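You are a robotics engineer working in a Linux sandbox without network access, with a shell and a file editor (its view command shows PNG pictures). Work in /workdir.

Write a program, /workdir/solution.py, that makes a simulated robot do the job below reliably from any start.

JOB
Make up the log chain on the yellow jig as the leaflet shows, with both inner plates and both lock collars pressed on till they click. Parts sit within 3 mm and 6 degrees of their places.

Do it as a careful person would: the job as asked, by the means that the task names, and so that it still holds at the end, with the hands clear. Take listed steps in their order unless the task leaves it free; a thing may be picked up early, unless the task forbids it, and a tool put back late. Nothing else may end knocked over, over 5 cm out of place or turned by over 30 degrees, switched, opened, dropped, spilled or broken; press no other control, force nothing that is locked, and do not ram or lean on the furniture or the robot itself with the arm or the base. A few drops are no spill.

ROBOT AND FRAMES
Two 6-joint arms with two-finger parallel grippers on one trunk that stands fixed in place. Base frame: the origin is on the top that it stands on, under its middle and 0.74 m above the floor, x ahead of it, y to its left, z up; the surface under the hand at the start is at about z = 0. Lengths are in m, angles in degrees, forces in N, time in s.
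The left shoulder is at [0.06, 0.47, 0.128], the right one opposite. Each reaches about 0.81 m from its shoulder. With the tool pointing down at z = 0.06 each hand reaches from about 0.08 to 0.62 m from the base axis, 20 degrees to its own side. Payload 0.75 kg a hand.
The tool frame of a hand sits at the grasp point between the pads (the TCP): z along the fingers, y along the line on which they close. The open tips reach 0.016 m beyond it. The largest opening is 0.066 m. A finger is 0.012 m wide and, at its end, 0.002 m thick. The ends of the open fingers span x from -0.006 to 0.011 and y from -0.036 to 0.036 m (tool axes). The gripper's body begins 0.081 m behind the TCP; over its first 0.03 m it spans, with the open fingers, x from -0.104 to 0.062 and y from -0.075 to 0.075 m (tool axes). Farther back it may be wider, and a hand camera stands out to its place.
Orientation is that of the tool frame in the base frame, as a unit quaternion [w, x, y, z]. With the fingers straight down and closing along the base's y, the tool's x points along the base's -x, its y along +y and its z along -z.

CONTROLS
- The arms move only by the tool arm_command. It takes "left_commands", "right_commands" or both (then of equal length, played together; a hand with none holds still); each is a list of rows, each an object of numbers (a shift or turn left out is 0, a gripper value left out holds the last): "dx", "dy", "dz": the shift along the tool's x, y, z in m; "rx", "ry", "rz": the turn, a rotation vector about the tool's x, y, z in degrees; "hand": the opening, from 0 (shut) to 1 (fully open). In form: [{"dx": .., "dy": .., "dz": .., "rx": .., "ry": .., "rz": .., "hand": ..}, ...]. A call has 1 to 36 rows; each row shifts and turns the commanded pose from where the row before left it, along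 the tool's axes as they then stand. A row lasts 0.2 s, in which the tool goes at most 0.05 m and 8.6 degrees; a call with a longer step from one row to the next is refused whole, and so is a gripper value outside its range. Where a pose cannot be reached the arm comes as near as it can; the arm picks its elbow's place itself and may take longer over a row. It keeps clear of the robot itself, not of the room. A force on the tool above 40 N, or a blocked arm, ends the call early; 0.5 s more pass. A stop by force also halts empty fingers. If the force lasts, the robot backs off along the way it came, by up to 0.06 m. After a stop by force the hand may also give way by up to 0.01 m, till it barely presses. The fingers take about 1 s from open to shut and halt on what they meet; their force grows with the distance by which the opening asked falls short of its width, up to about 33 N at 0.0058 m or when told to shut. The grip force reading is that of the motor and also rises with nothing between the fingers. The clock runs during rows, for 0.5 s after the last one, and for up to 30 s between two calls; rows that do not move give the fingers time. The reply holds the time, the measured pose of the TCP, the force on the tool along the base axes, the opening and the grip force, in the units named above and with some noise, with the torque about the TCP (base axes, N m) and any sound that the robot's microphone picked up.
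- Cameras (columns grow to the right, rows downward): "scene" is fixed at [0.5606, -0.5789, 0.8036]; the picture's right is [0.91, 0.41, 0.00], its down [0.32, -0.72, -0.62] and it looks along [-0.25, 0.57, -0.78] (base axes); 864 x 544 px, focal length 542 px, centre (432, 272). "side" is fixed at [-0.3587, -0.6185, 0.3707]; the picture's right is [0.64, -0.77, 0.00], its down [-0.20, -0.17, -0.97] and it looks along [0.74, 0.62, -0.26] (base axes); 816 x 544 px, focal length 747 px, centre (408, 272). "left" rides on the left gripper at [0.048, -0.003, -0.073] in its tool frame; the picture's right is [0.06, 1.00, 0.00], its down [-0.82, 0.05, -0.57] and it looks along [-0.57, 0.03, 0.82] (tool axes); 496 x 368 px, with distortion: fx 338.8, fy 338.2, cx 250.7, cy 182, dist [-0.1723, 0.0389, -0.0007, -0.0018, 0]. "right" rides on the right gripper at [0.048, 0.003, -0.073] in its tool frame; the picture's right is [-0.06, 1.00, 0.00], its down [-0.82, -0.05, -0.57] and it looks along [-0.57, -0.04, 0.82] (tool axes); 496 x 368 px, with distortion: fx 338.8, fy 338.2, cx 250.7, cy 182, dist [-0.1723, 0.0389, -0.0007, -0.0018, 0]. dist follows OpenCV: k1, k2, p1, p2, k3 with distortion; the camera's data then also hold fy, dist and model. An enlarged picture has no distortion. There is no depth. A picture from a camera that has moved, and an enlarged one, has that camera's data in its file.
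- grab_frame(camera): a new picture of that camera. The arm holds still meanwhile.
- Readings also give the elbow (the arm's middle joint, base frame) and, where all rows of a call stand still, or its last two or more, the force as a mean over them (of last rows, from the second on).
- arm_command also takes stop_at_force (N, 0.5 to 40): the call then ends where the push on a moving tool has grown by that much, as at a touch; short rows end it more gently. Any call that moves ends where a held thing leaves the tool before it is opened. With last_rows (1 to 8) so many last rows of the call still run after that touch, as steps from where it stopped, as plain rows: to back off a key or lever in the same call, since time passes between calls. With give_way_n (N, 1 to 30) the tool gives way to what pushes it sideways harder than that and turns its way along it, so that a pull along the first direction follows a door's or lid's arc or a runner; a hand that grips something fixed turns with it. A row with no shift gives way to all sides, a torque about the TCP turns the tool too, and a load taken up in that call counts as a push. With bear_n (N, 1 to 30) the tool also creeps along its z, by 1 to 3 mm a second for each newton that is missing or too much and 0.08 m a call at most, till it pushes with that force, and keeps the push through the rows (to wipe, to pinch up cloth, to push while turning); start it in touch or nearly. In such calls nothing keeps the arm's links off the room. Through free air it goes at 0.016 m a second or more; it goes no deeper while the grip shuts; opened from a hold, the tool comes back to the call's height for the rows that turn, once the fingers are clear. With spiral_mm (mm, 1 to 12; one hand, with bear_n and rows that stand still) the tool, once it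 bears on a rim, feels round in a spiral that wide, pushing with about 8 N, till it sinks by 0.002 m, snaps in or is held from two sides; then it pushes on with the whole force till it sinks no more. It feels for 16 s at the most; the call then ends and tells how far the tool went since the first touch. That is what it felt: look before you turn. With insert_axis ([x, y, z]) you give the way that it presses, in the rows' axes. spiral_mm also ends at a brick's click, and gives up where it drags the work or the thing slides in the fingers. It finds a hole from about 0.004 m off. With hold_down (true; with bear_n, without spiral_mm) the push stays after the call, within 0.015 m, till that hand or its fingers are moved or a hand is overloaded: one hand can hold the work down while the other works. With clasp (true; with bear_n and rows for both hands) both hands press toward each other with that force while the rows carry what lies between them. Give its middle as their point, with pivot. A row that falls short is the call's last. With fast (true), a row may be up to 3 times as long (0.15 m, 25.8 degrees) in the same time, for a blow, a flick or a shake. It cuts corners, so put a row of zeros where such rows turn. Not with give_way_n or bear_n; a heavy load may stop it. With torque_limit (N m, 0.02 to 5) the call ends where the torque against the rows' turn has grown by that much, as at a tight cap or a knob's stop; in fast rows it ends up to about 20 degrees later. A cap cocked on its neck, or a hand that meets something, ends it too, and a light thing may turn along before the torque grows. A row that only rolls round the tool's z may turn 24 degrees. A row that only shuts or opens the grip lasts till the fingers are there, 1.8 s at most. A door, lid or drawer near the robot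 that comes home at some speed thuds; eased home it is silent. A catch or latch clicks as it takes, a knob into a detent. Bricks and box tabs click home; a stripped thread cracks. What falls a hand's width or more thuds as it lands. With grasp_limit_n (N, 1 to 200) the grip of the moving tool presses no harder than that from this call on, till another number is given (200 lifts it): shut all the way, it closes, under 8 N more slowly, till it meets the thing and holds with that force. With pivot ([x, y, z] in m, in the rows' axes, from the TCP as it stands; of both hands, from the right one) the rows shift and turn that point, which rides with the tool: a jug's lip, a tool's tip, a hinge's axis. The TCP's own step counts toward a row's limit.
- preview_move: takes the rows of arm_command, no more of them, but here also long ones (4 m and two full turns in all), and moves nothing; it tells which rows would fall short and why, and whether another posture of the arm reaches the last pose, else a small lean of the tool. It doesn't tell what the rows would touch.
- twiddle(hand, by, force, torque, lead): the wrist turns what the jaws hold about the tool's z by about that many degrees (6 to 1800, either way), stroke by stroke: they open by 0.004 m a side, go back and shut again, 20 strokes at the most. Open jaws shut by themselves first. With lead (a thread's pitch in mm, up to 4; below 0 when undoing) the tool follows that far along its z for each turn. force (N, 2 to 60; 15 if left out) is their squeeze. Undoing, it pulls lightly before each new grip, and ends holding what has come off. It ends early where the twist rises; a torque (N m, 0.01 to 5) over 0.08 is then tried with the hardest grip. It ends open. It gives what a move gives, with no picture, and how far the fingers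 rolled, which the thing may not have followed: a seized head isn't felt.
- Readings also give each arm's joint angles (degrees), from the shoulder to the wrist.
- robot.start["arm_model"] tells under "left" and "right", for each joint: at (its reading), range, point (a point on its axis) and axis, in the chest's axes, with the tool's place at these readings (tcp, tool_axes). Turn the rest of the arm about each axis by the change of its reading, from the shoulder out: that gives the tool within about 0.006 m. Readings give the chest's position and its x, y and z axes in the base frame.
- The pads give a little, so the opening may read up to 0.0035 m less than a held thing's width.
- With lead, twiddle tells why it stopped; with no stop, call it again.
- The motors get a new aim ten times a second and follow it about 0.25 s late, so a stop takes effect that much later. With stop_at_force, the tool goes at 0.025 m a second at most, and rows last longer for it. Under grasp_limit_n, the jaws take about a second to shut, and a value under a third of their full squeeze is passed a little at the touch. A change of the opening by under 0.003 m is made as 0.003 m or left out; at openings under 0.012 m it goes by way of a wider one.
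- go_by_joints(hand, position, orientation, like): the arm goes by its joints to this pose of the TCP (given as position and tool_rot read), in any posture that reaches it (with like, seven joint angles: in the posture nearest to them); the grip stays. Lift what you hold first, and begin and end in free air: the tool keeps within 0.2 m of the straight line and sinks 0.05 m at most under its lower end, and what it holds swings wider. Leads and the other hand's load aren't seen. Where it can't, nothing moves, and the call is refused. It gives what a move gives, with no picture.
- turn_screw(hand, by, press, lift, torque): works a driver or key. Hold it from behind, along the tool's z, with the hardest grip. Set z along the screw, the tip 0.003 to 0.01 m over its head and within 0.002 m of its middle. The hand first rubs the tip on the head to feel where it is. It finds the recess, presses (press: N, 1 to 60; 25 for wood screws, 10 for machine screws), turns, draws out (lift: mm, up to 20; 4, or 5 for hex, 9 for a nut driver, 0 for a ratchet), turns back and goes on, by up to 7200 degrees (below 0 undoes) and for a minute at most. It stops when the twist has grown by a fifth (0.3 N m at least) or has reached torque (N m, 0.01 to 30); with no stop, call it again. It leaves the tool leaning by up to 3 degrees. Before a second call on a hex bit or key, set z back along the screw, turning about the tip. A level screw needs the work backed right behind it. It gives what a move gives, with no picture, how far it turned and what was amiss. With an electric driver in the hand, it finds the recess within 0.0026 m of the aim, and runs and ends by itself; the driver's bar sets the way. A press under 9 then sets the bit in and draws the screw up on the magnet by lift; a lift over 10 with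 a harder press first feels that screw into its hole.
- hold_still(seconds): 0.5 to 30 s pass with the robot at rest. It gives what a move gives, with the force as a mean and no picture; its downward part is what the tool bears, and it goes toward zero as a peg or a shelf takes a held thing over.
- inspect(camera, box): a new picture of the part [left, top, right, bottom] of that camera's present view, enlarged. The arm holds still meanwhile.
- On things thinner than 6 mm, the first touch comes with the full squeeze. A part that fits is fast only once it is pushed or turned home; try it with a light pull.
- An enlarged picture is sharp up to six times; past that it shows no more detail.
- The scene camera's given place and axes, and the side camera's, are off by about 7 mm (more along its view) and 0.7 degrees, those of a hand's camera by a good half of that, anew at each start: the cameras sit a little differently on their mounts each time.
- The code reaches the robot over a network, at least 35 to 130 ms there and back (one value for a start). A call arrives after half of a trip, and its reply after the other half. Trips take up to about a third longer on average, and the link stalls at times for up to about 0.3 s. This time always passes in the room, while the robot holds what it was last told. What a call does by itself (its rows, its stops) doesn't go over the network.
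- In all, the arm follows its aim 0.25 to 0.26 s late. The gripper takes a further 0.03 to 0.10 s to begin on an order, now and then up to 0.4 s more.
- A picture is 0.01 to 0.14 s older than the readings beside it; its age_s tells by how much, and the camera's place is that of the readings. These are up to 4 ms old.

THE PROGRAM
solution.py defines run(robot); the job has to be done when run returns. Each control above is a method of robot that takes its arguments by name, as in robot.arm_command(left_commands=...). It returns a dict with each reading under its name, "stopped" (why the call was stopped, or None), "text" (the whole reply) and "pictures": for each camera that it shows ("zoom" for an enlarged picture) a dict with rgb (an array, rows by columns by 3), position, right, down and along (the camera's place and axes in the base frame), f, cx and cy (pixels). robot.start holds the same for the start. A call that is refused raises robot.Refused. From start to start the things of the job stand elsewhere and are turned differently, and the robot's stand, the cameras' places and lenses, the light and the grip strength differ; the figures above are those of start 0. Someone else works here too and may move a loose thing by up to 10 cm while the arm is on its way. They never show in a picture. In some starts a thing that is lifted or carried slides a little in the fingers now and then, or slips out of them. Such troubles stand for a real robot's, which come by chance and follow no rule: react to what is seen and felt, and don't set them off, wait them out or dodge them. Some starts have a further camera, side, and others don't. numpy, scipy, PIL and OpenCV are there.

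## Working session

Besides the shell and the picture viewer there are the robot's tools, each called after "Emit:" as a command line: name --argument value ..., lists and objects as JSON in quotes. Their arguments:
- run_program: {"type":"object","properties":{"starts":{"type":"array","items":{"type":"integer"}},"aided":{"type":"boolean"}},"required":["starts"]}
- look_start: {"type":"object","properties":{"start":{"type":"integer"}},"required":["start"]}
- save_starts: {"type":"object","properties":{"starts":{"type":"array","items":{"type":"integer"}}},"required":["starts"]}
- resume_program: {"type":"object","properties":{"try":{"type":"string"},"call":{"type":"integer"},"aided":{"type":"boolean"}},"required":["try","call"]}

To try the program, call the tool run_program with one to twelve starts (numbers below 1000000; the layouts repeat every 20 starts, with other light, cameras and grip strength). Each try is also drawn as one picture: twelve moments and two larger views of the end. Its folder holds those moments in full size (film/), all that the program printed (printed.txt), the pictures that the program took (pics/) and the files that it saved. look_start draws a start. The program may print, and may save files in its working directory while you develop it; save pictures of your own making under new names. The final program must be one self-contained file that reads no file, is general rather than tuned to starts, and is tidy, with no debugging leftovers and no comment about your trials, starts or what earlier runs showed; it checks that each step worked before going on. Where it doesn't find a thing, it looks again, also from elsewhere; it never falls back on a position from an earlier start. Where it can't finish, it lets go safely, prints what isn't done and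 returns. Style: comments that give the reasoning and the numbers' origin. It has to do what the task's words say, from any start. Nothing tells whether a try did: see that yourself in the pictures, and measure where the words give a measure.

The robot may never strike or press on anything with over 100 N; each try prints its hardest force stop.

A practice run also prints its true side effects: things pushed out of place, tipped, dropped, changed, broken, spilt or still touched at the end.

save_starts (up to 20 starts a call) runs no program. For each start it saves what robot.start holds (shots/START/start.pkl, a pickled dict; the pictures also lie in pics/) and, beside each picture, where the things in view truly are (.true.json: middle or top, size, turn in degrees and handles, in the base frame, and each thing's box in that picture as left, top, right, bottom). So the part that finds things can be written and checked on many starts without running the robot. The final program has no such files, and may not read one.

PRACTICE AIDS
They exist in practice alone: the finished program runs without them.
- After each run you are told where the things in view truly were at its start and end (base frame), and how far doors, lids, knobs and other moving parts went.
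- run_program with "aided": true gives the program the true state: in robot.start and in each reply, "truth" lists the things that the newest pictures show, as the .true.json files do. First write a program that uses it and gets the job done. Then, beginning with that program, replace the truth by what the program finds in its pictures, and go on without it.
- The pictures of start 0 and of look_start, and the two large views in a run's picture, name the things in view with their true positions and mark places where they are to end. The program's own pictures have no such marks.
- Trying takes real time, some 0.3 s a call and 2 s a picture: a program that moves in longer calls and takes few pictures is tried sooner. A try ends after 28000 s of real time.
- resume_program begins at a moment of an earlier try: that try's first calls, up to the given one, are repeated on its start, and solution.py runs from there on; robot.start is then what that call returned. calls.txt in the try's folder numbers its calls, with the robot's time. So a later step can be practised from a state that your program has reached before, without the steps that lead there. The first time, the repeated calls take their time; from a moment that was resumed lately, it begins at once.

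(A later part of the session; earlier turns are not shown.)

View /workdir/tmp/sc0.png

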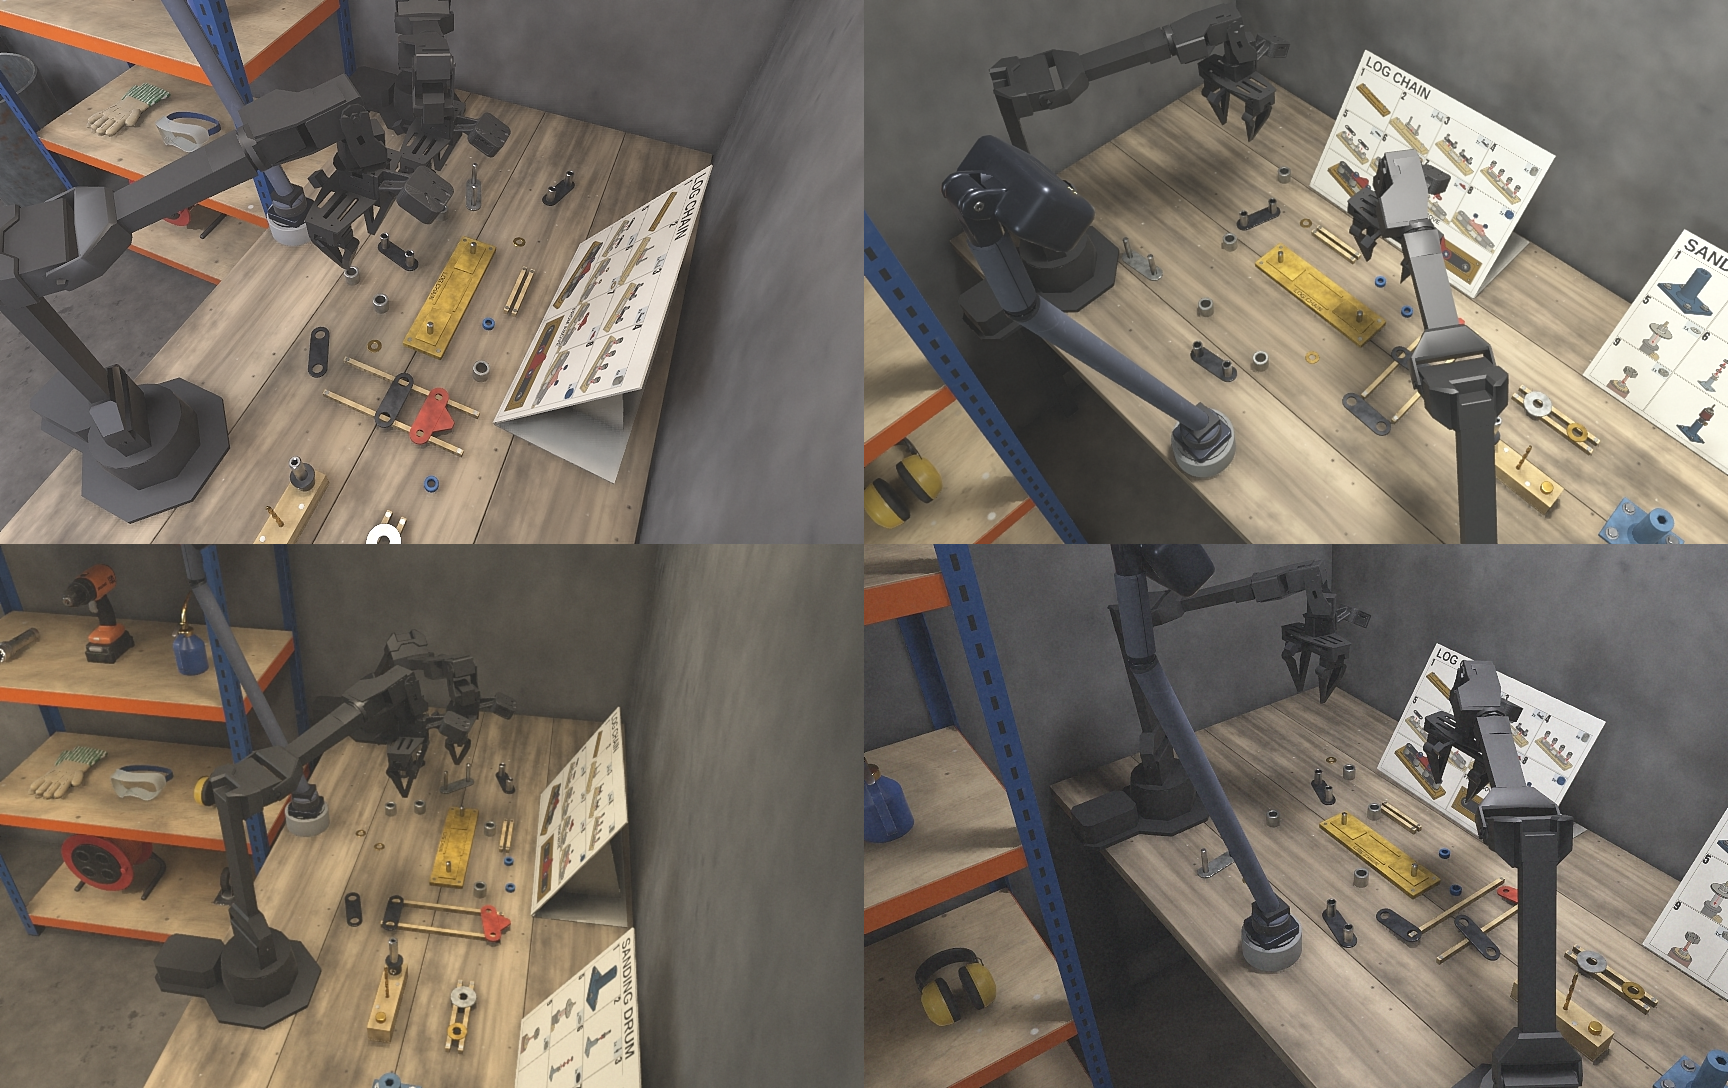

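View /workdir/tmp/sc1.png

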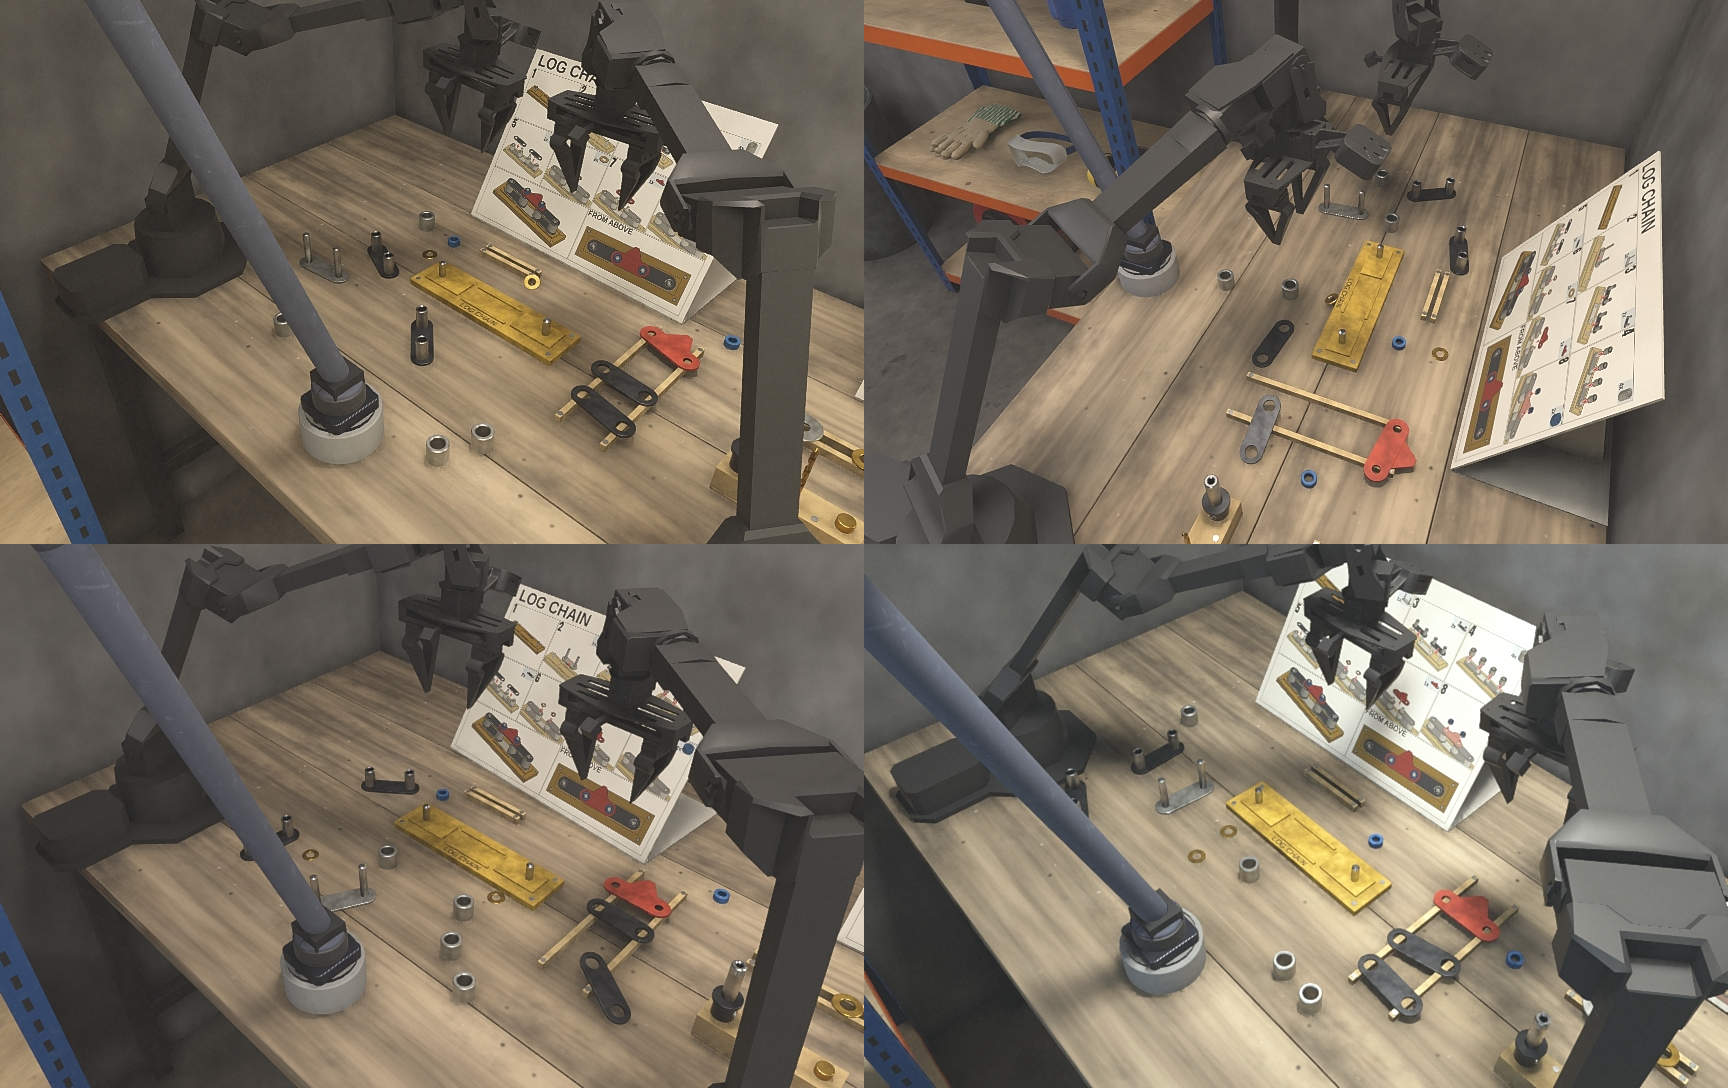

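View /workdir/tmp/sc2.png

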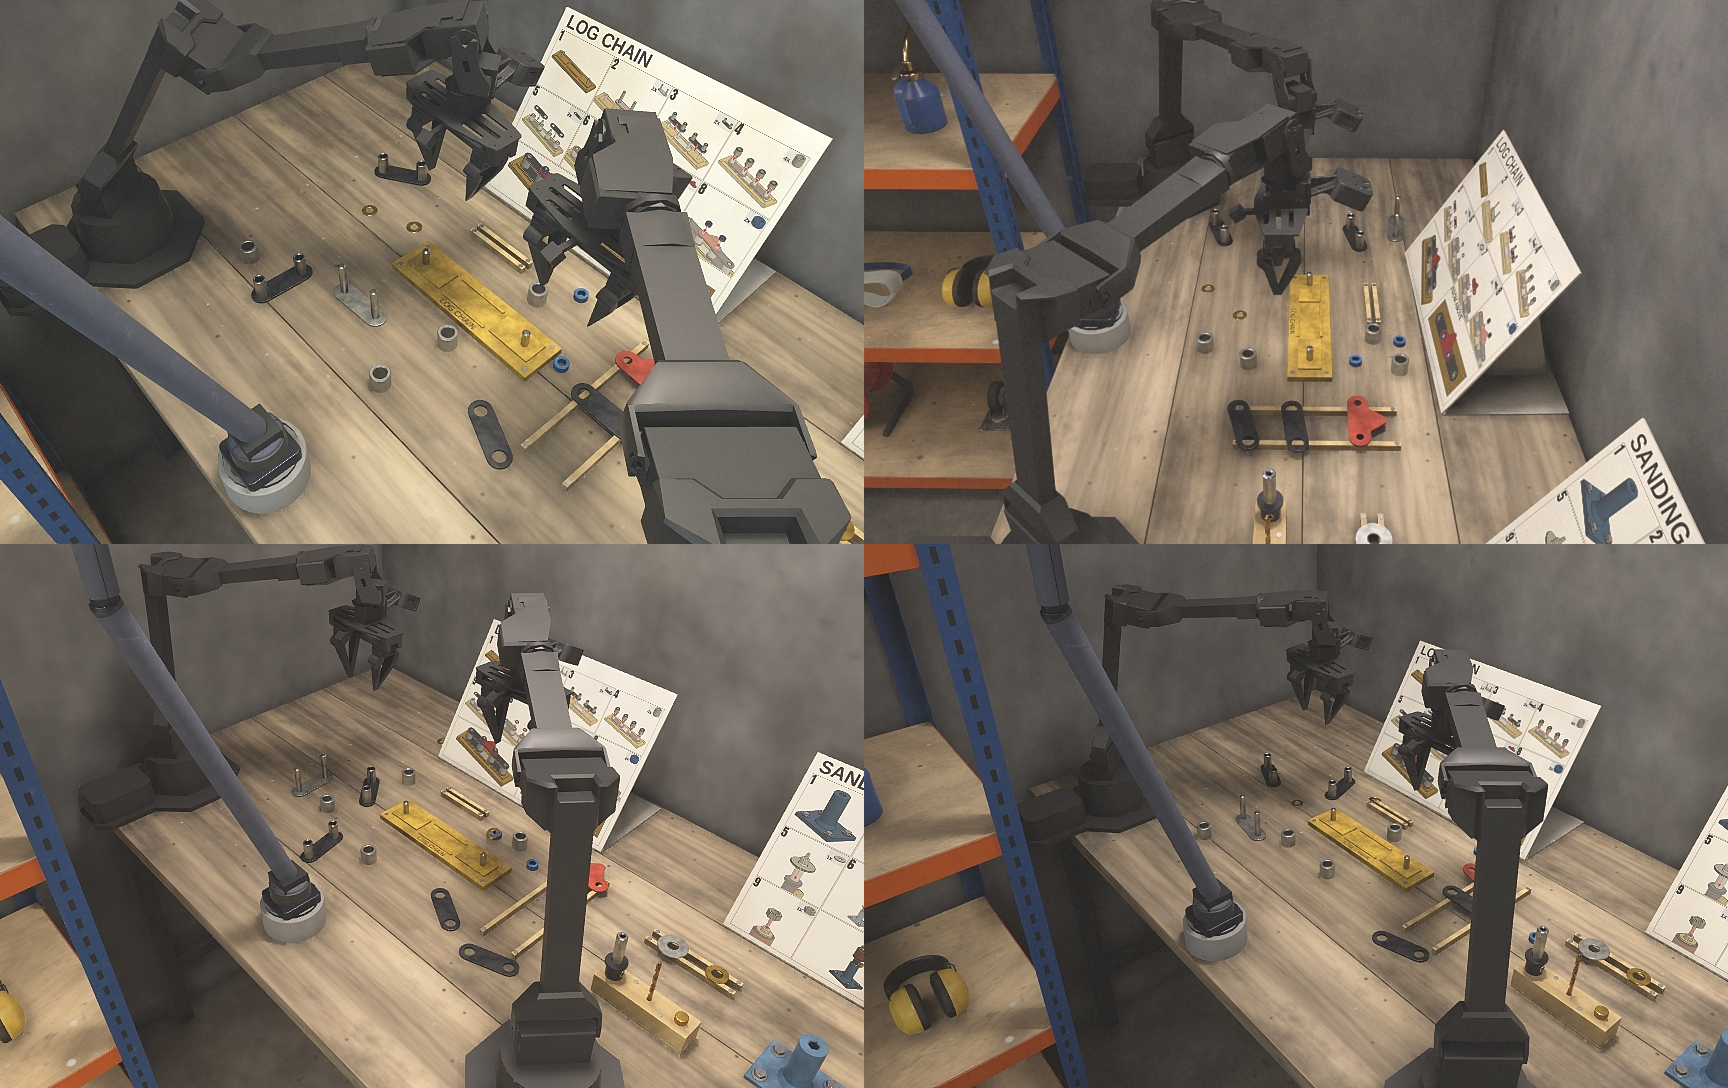

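View /workdir/tmp/sc3.png

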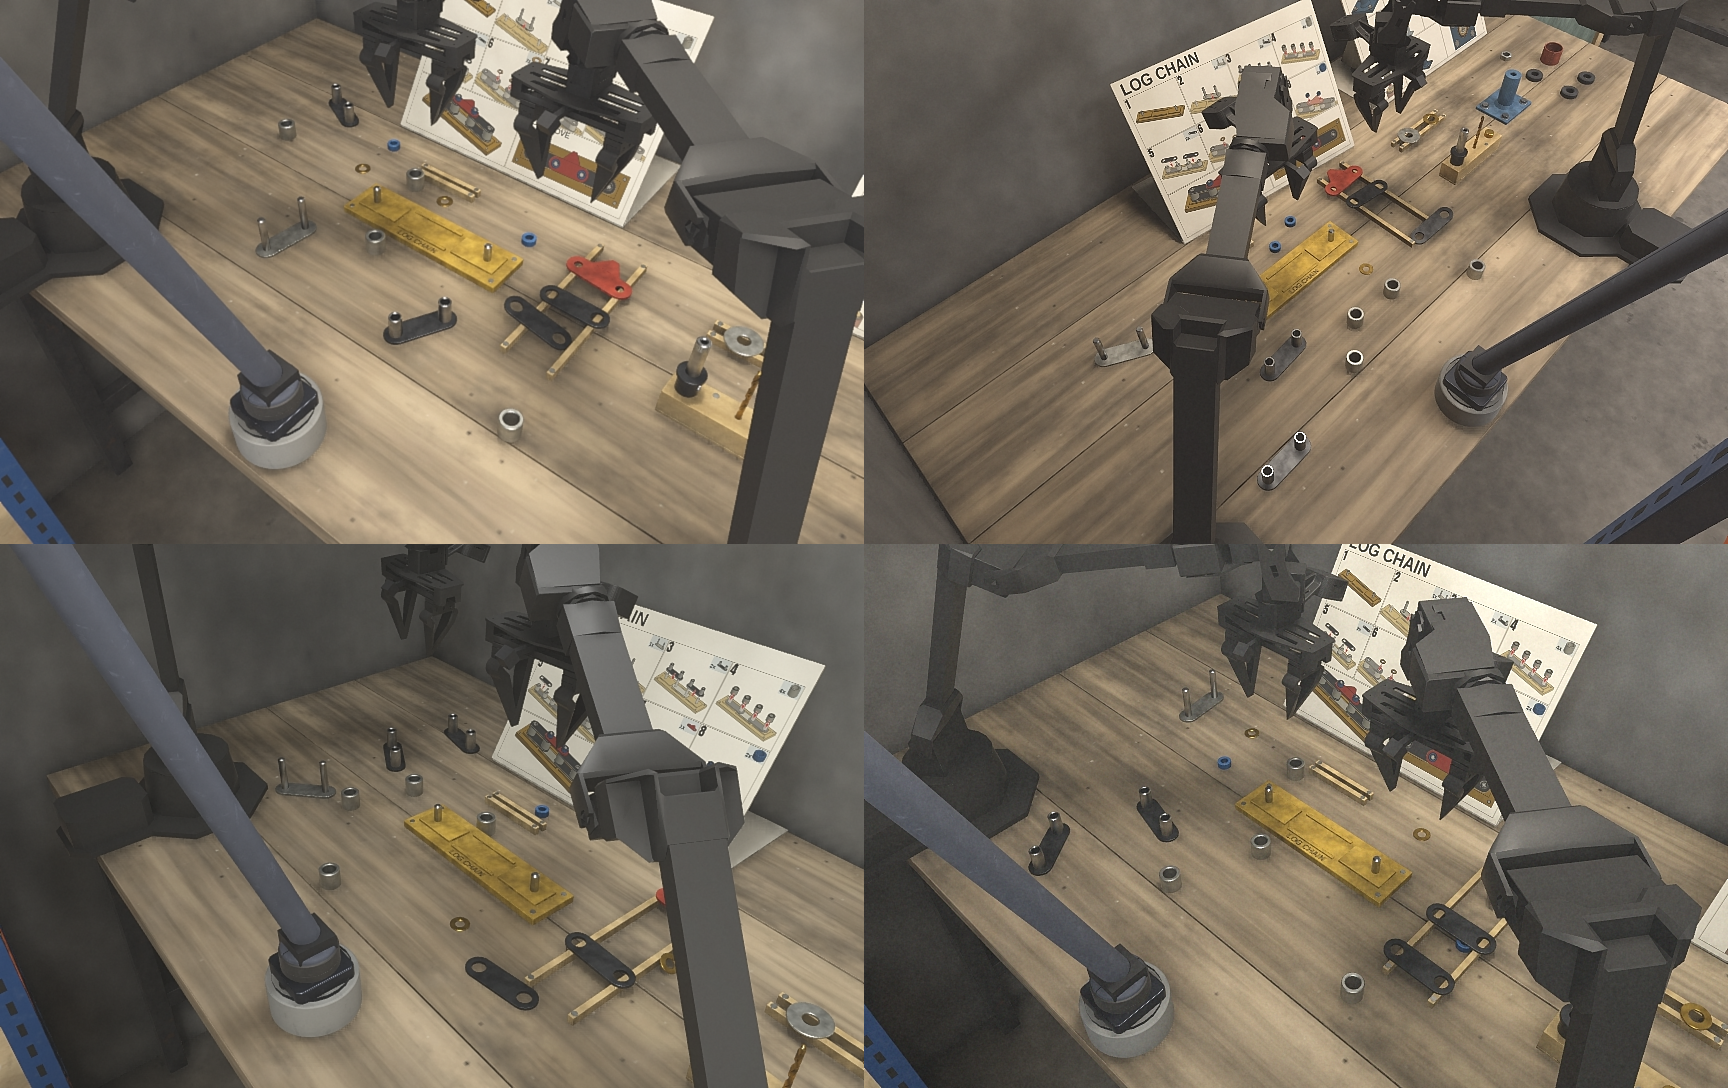

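View /workdir/tmp/sc4.png

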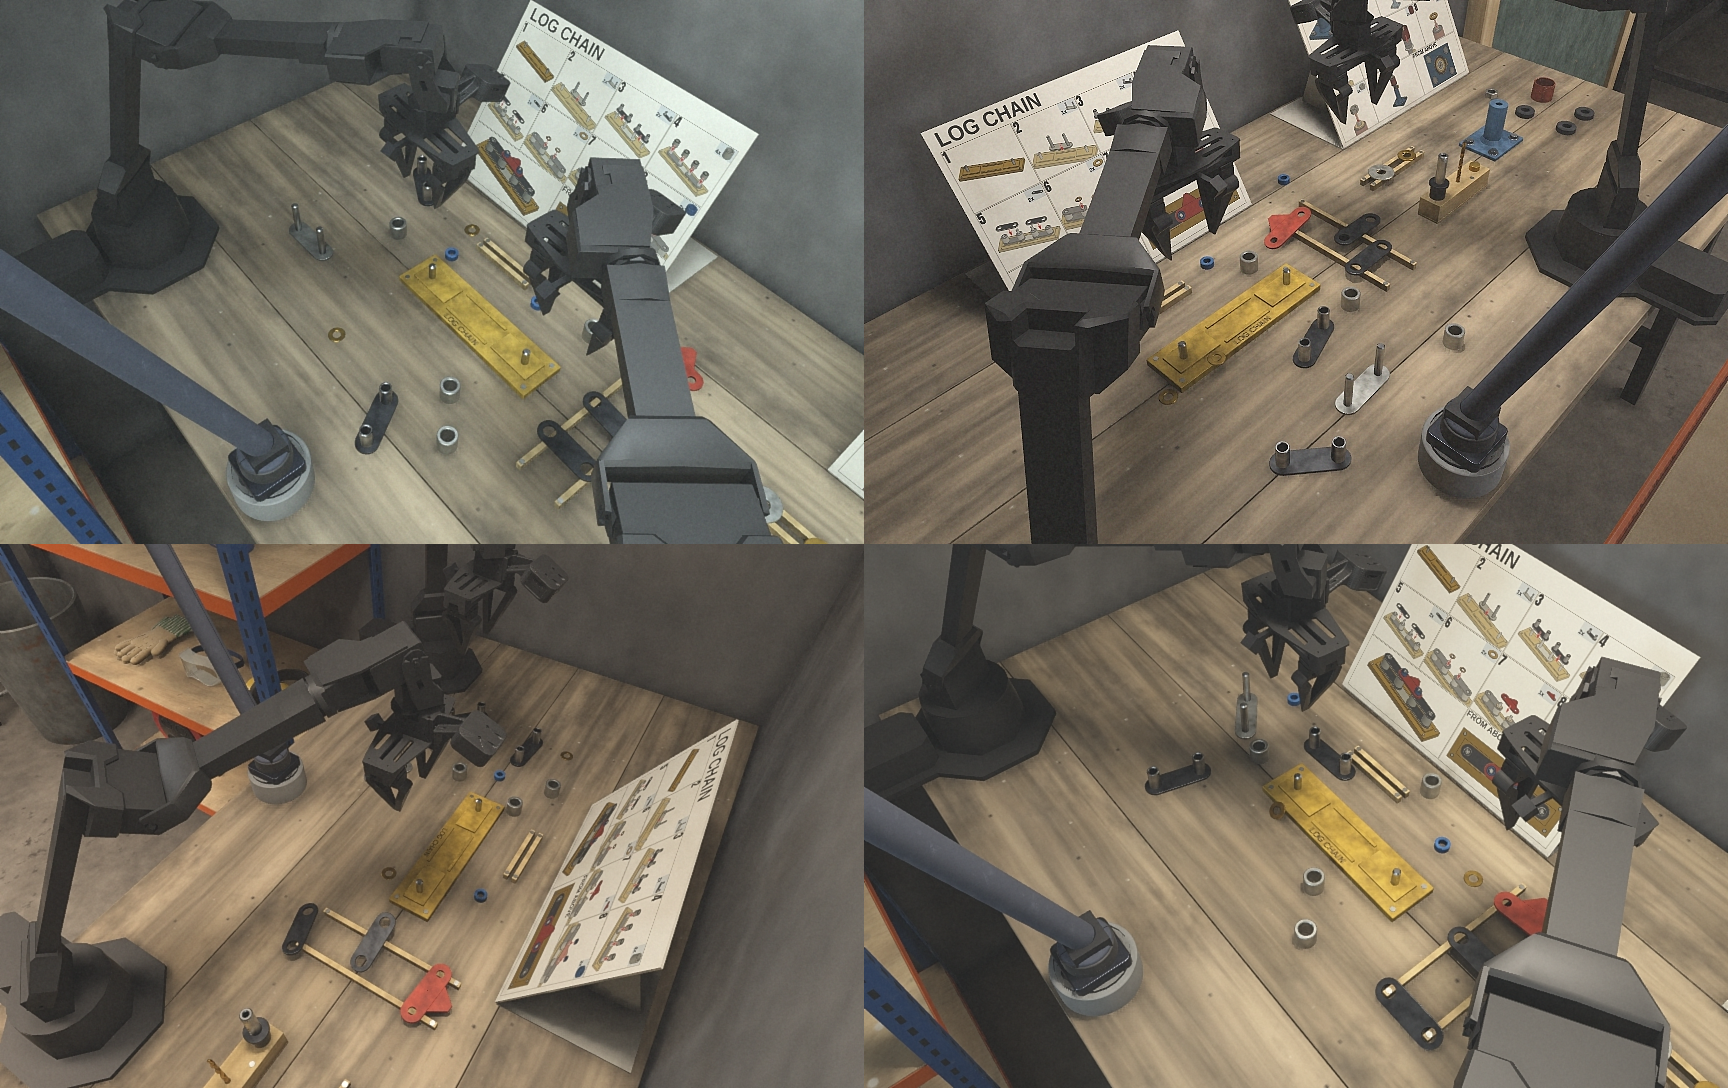

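```bash
cd /workdir; cat > solution.py <<'E'
import numpy as np, time, os, pickle
from scipy.spatial.transform import Rotation as Rot
def R_of(q): return Rot.from_quat([q[1],q[2],q[3],q[0]]).as_matrix()
DOWN=np.array([[-1,0,0],[0,1,0],[0,0,-1.]])
def rows_to(p,R,p1,R1,hand=None):
    rv=Rot.from_matrix(R.T@R1).as_rotvec()
    n=max(1,int(np.ceil(max(np.linalg.norm(p1-p)/0.045,np.degrees(np.linalg.norm(rv))/8))))
    rows=[]
    for i in range(n):
        Ri=R@Rot.from_rotvec(rv*i/n).as_matrix()
        d=Ri.T@(p1-p)/n
        r=dict(dx=d[0],dy=d[1],dz=d[2],rx=np.degrees(rv[0])/n,ry=np.degrees(rv[1])/n,rz=np.degrees(rv[2])/n)
        if hand is not None: r['hand']=hand
        rows.append({k:float(v) for k,v in r.items()})
    return rows
def run(robot):
    print(os.getcwd(), os.listdir('.'))
    s=robot.start
    print(s.keys())
    print(s.get('truth'))
    def go(h,p1,R1,hand=None,**k):
        nonlocal s
        t=time.time()
        rows=rows_to(np.array(s[h+'_position']),R_of(s[h+'_tool_rot']),np.array(p1),R1,hand)
        s=robot.arm_command(**{h+'_commands':rows},**k)
        print('GO',h,p1,len(rows),'real',round(time.time()-t,2),list(s['pictures']))
        print(s['text'])
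        return s
    go('left',[0.3,0.35,0.3],DOWN)
    go('right',[0.25,-0.4,0.3],DOWN)
    r=robot.grab_frame(camera='scene')
    print(r['text'], r.keys())
    for box in ([480,0,850,280],[520,30,720,170],[660,90,850,230],[490,110,680,240],[600,160,800,340]):
        t=time.time()
        r=robot.inspect(camera='scene',box=box)
        print(time.time()-t, r['text'], {a:(b if a!='rgb' else b.shape) for a,b in r['pictures']['zoom'].items()})
    s=go('left',[0.33,0.05,0.25],Rot.from_euler('y',-25,degrees=True).as_matrix()@DOWN)
    r=robot.grab_frame(camera='left')
    r=robot.inspect(camera='left',box=[0,0,496,368])
    print(r['text'], {a:(b if a!='rgb' else b.shape) for a,b in r['pictures']['zoom'].items()})
    s=go('left',[0.33,0.05,0.12],DOWN)
    r=robot.inspect(camera='left',box=[0,0,496,368])
    r=robot.inspect(camera='left',box=[124,92,372,276])
    print(r['text'], {a:(b if a!='rgb' else b.shape) for a,b in r['pictures']['zoom'].items()})
    print(r.get('truth'))
    s=go('left',[0.33,0.05,0.12],DOWN,hand=0.4)
    r=robot.inspect(camera='left',box=[124,92,372,276])
    s=go('left',[0.33,0.05,0.12],DOWN,hand=0.0)
    r=robot.inspect(camera='left',box=[124,92,372,276])
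    r=robot.inspect(camera='left',box=[200,100,300,200])
    print(r['text'], {a:(b if a!='rgb' else b.shape) for a,b in r['pictures']['zoom'].items()})
E
```

```text
(no output)
```

Emit:
run_program --starts '[8]' --aided true

```text
start 8: the program ran to its end; ended at 11 s after 19 calls; force stops 0; side effects: none; picture: runs/002_start8/film.png
truly, at the start (base frame, m): pin link middle [0.24, 0.134, 0.029], turned -87.0 degrees; bush link middle [0.18, 0.239, 0.017], turned -1.0 degrees; chain roller middle [0.174, 0.314, 0.013], turned 74.0 degrees; chain roller middle [0.178, 0.011, 0.013], turned -85.0 degrees; brass shim middle [0.4, 0.204, 0.001], turned -30.0 degrees; bush link middle [0.466, 0.311, 0.017], turned 122.0 degrees; chain roller middle [0.434, -0.024, 0.013], turned -76.0 degrees; chain roller middle [0.286, 0.002, 0.013], turned -91.0 degrees; brass shim middle [0.372, 0.279, 0.001], turned 115.0 degrees; spur plate middle [0.447, -0.215, 0.014], turned -93.0 degrees; inner plate middle [0.232, -0.134, 0.002], turned -114.0 degrees; lock collar middle [0.485, -0.062, 0.006], turned -10.0 degrees; inner plate middle [0.355, -0.21, 0.014], turned -90.0 degrees; lock collar middle [0.373, -0.124, 0.006], turned 175.0 degrees; sanding arbor middle [0.305, -0.38, 0.061], turned -90.0 degrees; leaflet middle [0.643, -0.009, 0.133], turned -90.0 degrees
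truly, at the end (base frame, m): pin link middle [0.24, 0.134, 0.029], turned -87.0 degrees; bush link middle [0.18, 0.239, 0.017], turned -1.0 degrees; chain roller middle [0.174, 0.314, 0.013], turned 74.0 degrees; chain roller middle [0.178, 0.011, 0.013], turned -85.0 degrees; brass shim middle [0.4, 0.204, 0.001], turned -30.0 degrees; bush link middle [0.466, 0.311, 0.017], turned 122.0 degrees; chain roller middle [0.434, -0.024, 0.013], turned -76.0 degrees; chain roller middle [0.286, 0.002, 0.013], turned -91.0 degrees; brass shim middle [0.372, 0.279, 0.001], turned 115.0 degrees; spur plate middle [0.447, -0.215, 0.014], turned -93.0 degrees; inner plate middle [0.232, -0.134, 0.002], turned -114.0 degrees; lock collar middle [0.485, -0.062, 0.006], turned -10.0 degrees; inner plate middle [0.355, -0.21, 0.014], turned -90.0 degrees; lock collar middle [0.373, -0.124, 0.006], turned 175.0 degrees; sanding arbor middle [0.305, -0.38, 0.061], turned -90.0 degrees; pilot drill middle [0.305, -0.44, 0.059], turned 90.0 degrees
 'centre': [0.355, -0.21, 0.014], 'size': [0.098, 0.032, 0.004], 'yaw': -90.0, 'tilt': 0, 'foot_top_z': [0.012, 0.016]}, {'name': 'lock collar', 'centre': [0.373, -0.124, 0.006], 'size': [0.021, 0.021, 0.011], 'yaw': 175.0, 'tilt': 0, 'foot_top_z': [0.0, 0.011]}, {'name': 'sanding arbor', 'centre': [0.305, -0.38, 0.061], 'size': [0.033, 0.033, 0.11], 'yaw': -90.0, 'tilt': 0, 'foot_top_z': [0.006, 0.116]}, {'name': 'pilot drill', 'centre': [0.305, -0.44, 0.059], 'size': [0.006, 0.006, 0.11], 'yaw': 90.0, 'tilt': 0, 'foot_top_z': [0.004, 0.114]}]
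GO left [0.33, 0.05, 0.12] 1 real 1.43 []
clock: 9.7
left_position: [0.3285, 0.05, 0.1103]
left_tool_rot: [-0.005, 0.004, 1.0, 0.003]
left_force: [2.0, -3.2, 0.2]
left_wrist_torque: [0.02, -0.05, 0.07]
left_gripper_width: 0.026
left_grasp_force: 0.0
left_joint angles: [57.3, 30.7, 0.0, 68.0, 0.3, 82.0, 56.8]
left_elbow: [0.1701, 0.2981, 0.3561]
right_position: [0.2484, -0.3993, 0.3002]
right_tool_rot: [-0.001, 0.001, 1.0, 0.005]
right_force: [1.4, 0.6, 1.7]
right_wrist_torque: [0.03, -0.03, -0.03]
right_gripper_width: 0.066
right_grasp_force: 0.0
right_joint angles: [19.9, -28.0, 0.0, 102.7, 0.6, 105.3, 20.2]
right_elbow: [-0.0231, -0.5001, 0.4211]
left joints allow a turn about the tool's z of: [230.0, -110.0]
chest position: [0.0001, 0.0, 0.128]
chest axes: [[1.0, 0.0, 0.0], [0.0, 1.0, 0.0], [0.0, 0.0, 1.0]]
GO left [0.33, 0.05, 0.12] 1 real 0.89 []
clock: 11.1
left_position: [0.3285, 0.0524, 0.1135]
left_tool_rot: [-0.005, 0.003, 1.0, 0.01]
left_force: [-0.3, 0.8, -2.0]
left_wrist_torque: [-0.04, -0.03, -0.05]
left_gripper_width: 0.0
left_grasp_force: 25.6
left_joint angles: [57.3, 30.6, 0.0, 67.5, -0.1, 83.1, 56.9]
left_elbow: [0.1701, 0.2981, 0.3561]
right_position: [0.2484, -0.3993, 0.3001]
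right_tool_rot: [-0.002, 0.001, 1.0, 0.005]
right_force: [1.9, 1.4, 1.4]
right_wrist_torque: [0.02, -0.01, -0.03]
right_gripper_width: 0.066
right_grasp_force: 0.0
right_joint angles: [19.9, -28.0, 0.0, 102.7, 0.6, 105.3, 20.2]
right_elbow: [-0.0231, -0.5001, 0.4211]
left joints allow a turn about the tool's z of: [230.0, -110.0]
chest position: [0.0001, 0.0, 0.128]
chest axes: [[1.0, 0.0, 0.0], [0.0, 1.0, 0.0], [0.0, 0.0, 1.0]]
3.64 times; it has an f, cx and cy of its own {'position': array([0.2813, 0.0482, 0.1869]), 'right': array([-0.0537,  0.9983,  0.0197]), 'down': array([0.8232, 0.033 , 0.5667]), 'along': array([ 0.5651,  0.0467, -0.8237]), 'f': 1232.8, 'cx': 250.2, 'cy': 302.9, 'age_s': 0.037, 'rgb': (369, 496, 3)}
```

```bash
cd /workdir; ls -la runs runs/002_start8 runs/002_start8/pics runs/002_start8/film; cat runs/002_start8/calls.txt | cut -c1-250; grep -v "^\[{" runs/002_start8/printed.txt | cut -c1-400 | head -150
```

```text
runs:
total 12
drwxr-xr-x 3 agent agent 4096 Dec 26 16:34 .
drwxr-xr-x 7 agent agent 4096 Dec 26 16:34 ..
drwxr-xr-x 4 agent agent 4096 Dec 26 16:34 002_start8

runs/002_start8:
total 1288
drwxr-xr-x 4 agent agent    4096 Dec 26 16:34 .
drwxr-xr-x 3 agent agent    4096 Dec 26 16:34 ..
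-rw-r--r-- 1 agent agent     347 Jan  1  1970 calls.txt
drwxr-xr-x 2 agent agent    4096 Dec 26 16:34 film
-rw-r--r-- 1 agent agent 1277369 Jan  1  1970 film.png
drwxr-xr-x 2 agent agent    4096 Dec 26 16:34 pics
-rw-r--r-- 1 agent agent   12546 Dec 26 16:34 printed.txt
-rw-r--r-- 1 agent agent    2512 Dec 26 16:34 solution.py

runs/002_start8/film:
total 4000
drwxr-xr-x 2 agent agent   4096 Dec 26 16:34 .
drwxr-xr-x 4 agent agent   4096 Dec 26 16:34 ..
-rw-r--r-- 1 agent agent 333339 Jan  1  1970 00_0s.png
-rw-r--r-- 1 agent agent 333339 Jan  1  1970 01_0s.png
-rw-r--r-- 1 agent agent 349542 Jan  1  1970 02_4s.png
-rw-r--r-- 1 agent agent 349542 Jan  1  1970 03_4s.png
-rw-r--r-- 1 agent agent 349542 Jan  1  1970 04_4s.png
-rw-r--r-- 1 agent agent 349542 Jan  1  1970 05_4s.png
-rw-r--r-- 1 agent agent 327241 Jan  1  1970 06_10s.png
-rw-r--r-- 1 agent agent 327241 Jan  1  1970 07_10s.png
-rw-r--r-- 1 agent agent 327241 Jan  1  1970 08_10s.png
-rw-r--r-- 1 agent agent 327241 Jan  1  1970 09_10s.png
-rw-r--r-- 1 agent agent 347889 Jan  1  1970 10_11s.png
-rw-r--r-- 1 agent agent 347889 Jan  1  1970 11_11s.png

runs/002_start8/pics:
total 8124
drwxr-xr-x 2 agent agent   4096 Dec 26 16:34 .
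drwxr-xr-x 4 agent agent   4096 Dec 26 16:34 ..
-rw-r--r-- 1 agent agent    277 Jan  1  1970 000_left.json
-rw-r--r-- 1 agent agent 291330 Jan  1  1970 000_left.png
-rw-r--r-- 1 agent agent    281 Jan  1  1970 000_right.json
-rw-r--r-- 1 agent agent 284244 Jan  1  1970 000_right.png
-rw-r--r-- 1 agent agent    198 Jan  1  1970 000_scene.json
-rw-r--r-- 1 agent agent 728815 Jan  1  1970 000_scene.png
-rw-r--r-- 1 agent agent    197 Jan  1  1970 000_side.json
-rw-r--r-- 1 agent agent 584208 Jan  1  1970 000_side.png
-rw-r--r-- 1 agent agent    198 Jan  1  1970 003_scene.json
-rw-r--r-- 1 agent agent 750537 Jan  1  1970 003_scene.png
-rw-r--r-- 1 agent agent    197 Jan  1  1970 004_zoom.json
-rw-r--r-- 1 agent agent 720889 Jan  1  1970 004_zoom.png
-rw-r--r-- 1 agent agent    200 Jan  1  1970 005_zoom.json
-rw-r--r-- 1 agent agent 715733 Jan  1  1970 005_zoom.png
-rw-r--r-- 1 agent agent    200 Jan  1  1970 006_zoom.json
-rw-r--r-- 1 agent agent 675511 Jan  1  1970 006_zoom.png
-rw-r--r-- 1 agent agent    200 Jan  1  1970 007_zoom.json
-rw-r--r-- 1 agent agent 769683 Jan  1  1970 007_zoom.png
-rw-r--r-- 1 agent agent    200 Jan  1  1970 008_zoom.json
-rw-r--r-- 1 agent agent 726205 Jan  1  1970 008_zoom.png
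-rw-r--r-- 1 agent agent    278 Jan  1  1970 010_left.json
-rw-r--r-- 1 agent agent 297388 Jan  1  1970 010_left.png
-rw-r--r-- 1 agent agent    198 Jan  1  1970 011_zoom.json
-rw-r--r-- 1 agent agent 300772 Jan  1  1970 011_zoom.png
-rw-r--r-- 1 agent agent    199 Jan  1  1970 013_zoom.json
-rw-r--r-- 1 agent agent 293078 Jan  1  1970 013_zoom.png
-rw-r--r-- 1 agent agent    198 Jan  1  1970 014_zoom.json
-rw-r--r-- 1 agent agent 270452 Jan  1  1970 014_zoom.png
-rw-r--r-- 1 agent agent    197 Jan  1  1970 017_zoom.json
-rw-r--r-- 1 agent agent 269399 Jan  1  1970 017_zoom.png
-rw-r--r-- 1 agent agent    197 Jan  1  1970 019_zoom.json
-rw-r--r-- 1 agent agent 270169 Jan  1  1970 019_zoom.png
-rw-r--r-- 1 agent agent    198 Jan  1  1970 020_zoom.json
-rw-r--r-- 1 agent agent 265738 Jan  1  1970 020_zoom.png
1 2.1 s arm_command
2 3.9 s arm_command
3 4.0 s grab_frame
4 4.1 s inspect
5 4.2 s inspect
6 4.3 s inspect
7 4.4 s inspect
8 4.5 s inspect
9 6.6 s arm_command
10 6.7 s grab_frame
11 6.8 s inspect
12 8.2 s arm_command
13 8.3 s inspect
14 8.4 s inspect
15 9.7 s arm_command
16 9.8 s inspect
17 11.1 s arm_command
18 11.2 s inspect
19 11.3 s inspect
/workdir/runs/002_start8 ['.link', 'solution.py', 'printed.txt', 'pics']
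dict_keys(['stopped', 'text', 'clock', 'left_position', 'left_tool_rot', 'left_force', 'left_wrist_torque', 'left_gripper_width', 'left_grasp_force', 'left_joint angles', 'left_elbow', 'right_position', 'right_tool_rot', 'right_force', 'right_wrist_torque', 'right_gripper_width', 'right_grasp_force', 'right_joint angles', 'right_elbow', 'chest position', 'chest axes', 'truth', 'pictures', 'arm_mod
GO left [0.3, 0.35, 0.3] 7 real 1.5 []
clock: 2.1
left_position: [0.3007, 0.3504, 0.3002]
left_tool_rot: [0.0, -0.003, 1.0, -0.005]
left_force: [2.7, -2.3, 2.6]
left_wrist_torque: [-0.02, -0.03, 0.05]
left_gripper_width: 0.066
left_grasp_force: 0.1
left_joint angles: [26.0, -15.8, 0.0, 92.9, 0.5, 102.6, 26.4]
left_elbow: [0.038, 0.4811, 0.433]
right_position: [0.3164, -0.1577, 0.2236]
right_tool_rot: [-0.004, -0.003, 1.0, -0.007]
right_force: [1.2, 1.3, 0.9]
right_wrist_torque: [0.0, 0.09, 0.0]
right_gripper_width: 0.066
right_grasp_force: 0.1
right_joint angles: [50.7, 9.4, 0.0, 78.9, -0.1, 92.8, 50.3]
right_elbow: [0.1278, -0.3869, 0.4141]
left joints allow a turn about the tool's z of: [200.0, -150.0]
chest position: [0.0001, 0.0, 0.128]
chest axes: [[1.0, 0.0, 0.0], [0.0, 1.0, 0.0], [0.0, 0.0, 1.0]]
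GO right [0.25, -0.4, 0.3] 6 real 1.26 []
clock: 3.9
left_position: [0.3003, 0.3508, 0.2996]
left_tool_rot: [-0.001, 0.0, 1.0, -0.006]
left_force: [3.8, -1.8, 3.0]
left_wrist_torque: [0.02, 0.01, 0.09]
left_gripper_width: 0.066
left_grasp_force: 0.0
left_joint angles: [25.9, -15.9, 0.0, 93.1, 0.7, 102.6, 26.1]
left_elbow: [0.038, 0.4811, 0.433]
right_position: [0.25, -0.3986, 0.3006]
right_tool_rot: [0.002, 0.003, 1.0, 0.005]
right_force: [3.3, 1.1, 2.1]
right_wrist_torque: [0.02, -0.06, -0.1]
right_gripper_width: 0.066
right_grasp_force: 0.0
right_joint angles: [20.0, -27.9, 0.0, 102.6, 0.6, 105.0, 20.4]
right_elbow: [-0.022, -0.4999, 0.421]
right joints allow a turn about the tool's z of: [150.0, -190.0]
chest position: [0.0001, 0.0, 0.128]
chest axes: [[1.0, 0.0, 0.0], [0.0, 1.0, 0.0], [0.0, 0.0, 1.0]]
taken dict_keys(['stopped', 'text', 'taken', 'truth', 'pictures'])
0.8246784210205078 1.94 times; it has an f, cx and cy of its own {'position': array([-0.14  , -0.4429,  0.8023]), 'right': array([ 0.7481, -0.6636,  0.    ]), 'down': array([-0.4815, -0.5428, -0.6881]), 'along': array([ 0.4566,  0.5147, -0.7256]), 'f': 1451.9, 'cx': 24.7, 'cy': 528.5, 'age_s': 0.11, 'rgb': (544, 864, 3)}
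0.7708067893981934 3.89 times; it has an f, cx and cy of its own {'position': array([-0.14  , -0.4429,  0.8023]), 'right': array([ 0.7481, -0.6636,  0.    ]), 'down': array([-0.4815, -0.5428, -0.6881]), 'along': array([ 0.4566,  0.5147, -0.7256]), 'f': 2903.8, 'cx': -298.5, 'cy': 940.3, 'age_s': 0.077, 'rgb': (544, 864, 3)}
0.7100827693939209 3.89 times; it has an f, cx and cy of its own {'position': array([-0.14  , -0.4429,  0.8023]), 'right': array([ 0.7481, -0.6636,  0.    ]), 'down': array([-0.4815, -0.5428, -0.6881]), 'along': array([ 0.4566,  0.5147, -0.7256]), 'f': 2903.8, 'cx': -814.6, 'cy': 707.2, 'age_s': 0.111, 'rgb': (544, 864, 3)}
0.7704448699951172 4.18 times; it has an f, cx and cy of its own {'position': array([-0.14  , -0.4429,  0.8023]), 'right': array([ 0.7481, -0.6636,  0.    ]), 'down': array([-0.4815, -0.5428, -0.6881]), 'along': array([ 0.4566,  0.5147, -0.7256]), 'f': 3127.2, 'cx': -208.2, 'cy': 677.9, 'age_s': 0.078, 'rgb': (544, 864, 3)}
0.8125529289245605 3.02 times; it has an f, cx and cy of its own {'position': array([-0.14  , -0.4429,  0.8023]), 'right': array([ 0.7481, -0.6636,  0.    ]), 'down': array([-0.4815, -0.5428, -0.6881]), 'along': array([ 0.4566,  0.5147, -0.7256]), 'f': 2258.5, 'cx': -378.0, 'cy': 338.5, 'age_s': 0.066, 'rgb': (544, 864, 3)}
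GO left [0.33, 0.05, 0.25] 7 real 1.37 []
clock: 6.6
left_position: [0.3271, 0.053, 0.2485]
left_tool_rot: [0.216, 0.005, 0.976, 0.007]
left_force: [-2.6, 5.3, -2.3]
left_wrist_torque: [0.02, 0.06, -0.07]
left_gripper_width: 0.066
left_grasp_force: 0.0
left_joint angles: [66.4, 20.3, 0.0, 61.8, -23.0, 88.1, 64.6]
left_elbow: [0.1239, 0.3228, 0.3891]
right_position: [0.2486, -0.3992, 0.3003]
right_tool_rot: [-0.001, 0.001, 1.0, 0.005]
right_force: [1.4, 0.3, 1.7]
right_wrist_torque: [0.01, 0.02, -0.02]
right_gripper_width: 0.066
right_grasp_force: 0.0
right_joint angles: [19.9, -28.0, 0.0, 102.7, 0.6, 105.2, 20.2]
right_elbow: [-0.0231, -0.5001, 0.4211]
left joints allow a turn about the tool's z of: [240.0, -110.0]
chest position: [0.0001, 0.0, 0.128]
chest axes: [[1.0, 0.0, 0.0], [0.0, 1.0, 0.0], [0.0, 0.0, 1.0]]
0.85 times; it has an f, cx and cy of its own {'position': array([0.2533, 0.0494, 0.2945]), 'right': array([-0.0493,  0.9987, -0.0099]), 'down': array([0.4956, 0.033 , 0.8679]), 'along': array([ 0.8671,  0.0379, -0.4966]), 'f': 288.5, 'cx': 249.1, 'cy': 181.5, 'age_s': 0.022, 'rgb': (369, 496, 3)}
GO left [0.33, 0.05, 0.12] 4 real 1.39 []
clock: 8.2
left_position: [0.334, 0.0449, 0.1266]
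left_tool_rot: [0.006, -0.008, 1.0, -0.005]
left_force: [0.5, 0.8, 1.5]
left_wrist_torque: [0.04, 0.01, 0.07]
left_gripper_width: 0.066
left_grasp_force: 0.2
left_joint angles: [57.3, 30.6, 0.0, 65.0, -0.2, 83.5, 58.1]
left_elbow: [0.1701, 0.2981, 0.3561]
right_position: [0.2485, -0.3992, 0.3003]
right_tool_rot: [-0.001, 0.001, 1.0, 0.005]
right_force: [1.4, 0.8, 1.5]
right_wrist_torque: [-0.01, -0.05, -0.02]
right_gripper_width: 0.066
right_grasp_force: 0.1
right_joint angles: [19.9, -28.0, 0.0, 102.7, 0.6, 105.2, 20.2]
right_elbow: [-0.0231, -0.5001, 0.4211]
left joints allow a turn about the tool's z of: [230.0, -110.0]
chest position: [0.0001, 0.0, 0.128]
chest axes: [[1.0, 0.0, 0.0], [0.0, 1.0, 0.0], [0.0, 0.0, 1.0]]
1.92 times; it has an f, cx and cy of its own {'position': array([0.2846, 0.0419, 0.198 ]), 'right': array([-0.0746,  0.9971, -0.0119]), 'down': array([0.8114, 0.0676, 0.5806]), 'along': array([ 0.5797,  0.0336, -0.8141]), 'f': 652.0, 'cx': 252.9, 'cy': 179.9, 'age_s': 0.029, 'rgb': (369, 496, 3)}
GO left [0.33, 0.05, 0.12] 1 real 1.43 []
clock: 9.7
left_position: [0.3285, 0.05, 0.1103]
left_tool_rot: [-0.005, 0.004, 1.0, 0.003]
left_force: [2.0, -3.2, 0.2]
left_wrist_torque: [0.02, -0.05, 0.07]
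left_gripper_width: 0.026
left_grasp_force: 0.0
left_joint angles: [57.3, 30.7, 0.0, 68.0, 0.3, 82.0, 56.8]
left_elbow: [0.1701, 0.2981, 0.3561]
right_position: [0.2484, -0.3993, 0.3002]
right_tool_rot: [-0.001, 0.001, 1.0, 0.005]
right_force: [1.4, 0.6, 1.7]
right_wrist_torque: [0.03, -0.03, -0.03]
right_gripper_width: 0.066
right_grasp_force: 0.0
right_joint angles: [19.9, -28.0, 0.0, 102.7, 0.6, 105.3, 20.2]
right_elbow: [-0.0231, -0.5001, 0.4211]
left joints allow a turn about the tool's z of: [230.0, -110.0]
chest position: [0.0001, 0.0, 0.128]
chest axes: [[1.0, 0.0, 0.0], [0.0, 1.0, 0.0], [0.0, 0.0, 1.0]]
GO left [0.33, 0.05, 0.12] 1 real 0.89 []
clock: 11.1
left_position: [0.3285, 0.0524, 0.1135]
left_tool_rot: [-0.005, 0.003, 1.0, 0.01]
left_force: [-0.3, 0.8, -2.0]
left_wrist_torque: [-0.04, -0.03, -0.05]
left_gripper_width: 0.0
left_grasp_force: 25.6
left_joint angles: [57.3, 30.6, 0.0, 67.5, -0.1, 83.1, 56.9]
left_elbow: [0.1701, 0.2981, 0.3561]
right_position: [0.2484, -0.3993, 0.3001]
right_tool_rot: [-0.002, 0.001, 1.0, 0.005]
right_force: [1.9, 1.4, 1.4]
right_wrist_torque: [0.02, -0.01, -0.03]
right_gripper_width: 0.066
right_grasp_force: 0.0
right_joint angles: [19.9, -28.0, 0.0, 102.7, 0.6, 105.3, 20.2]
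right_elbow: [-0.0231, -0.5001, 0.4211]
left joints allow a turn about the tool's z of: [230.0, -110.0]
chest position: [0.0001, 0.0, 0.128]
chest axes: [[1.0, 0.0, 0.0], [0.0, 1.0, 0.0], [0.0, 0.0, 1.0]]
3.64 times; it has an f, cx and cy of its own {'position': array([0.2813, 0.0482, 0.1869]), 'right': array([-0.0537,  0.9983,  0.0197]), 'down': array([0.8232, 0.033 , 0.5667]), 'along': array([ 0.5651,  0.0467, -0.8237]), 'f': 1232.8, 'cx': 250.2, 'cy': 302.9, 'age_s': 0.037, 'rgb': (369, 496, 3)}
```

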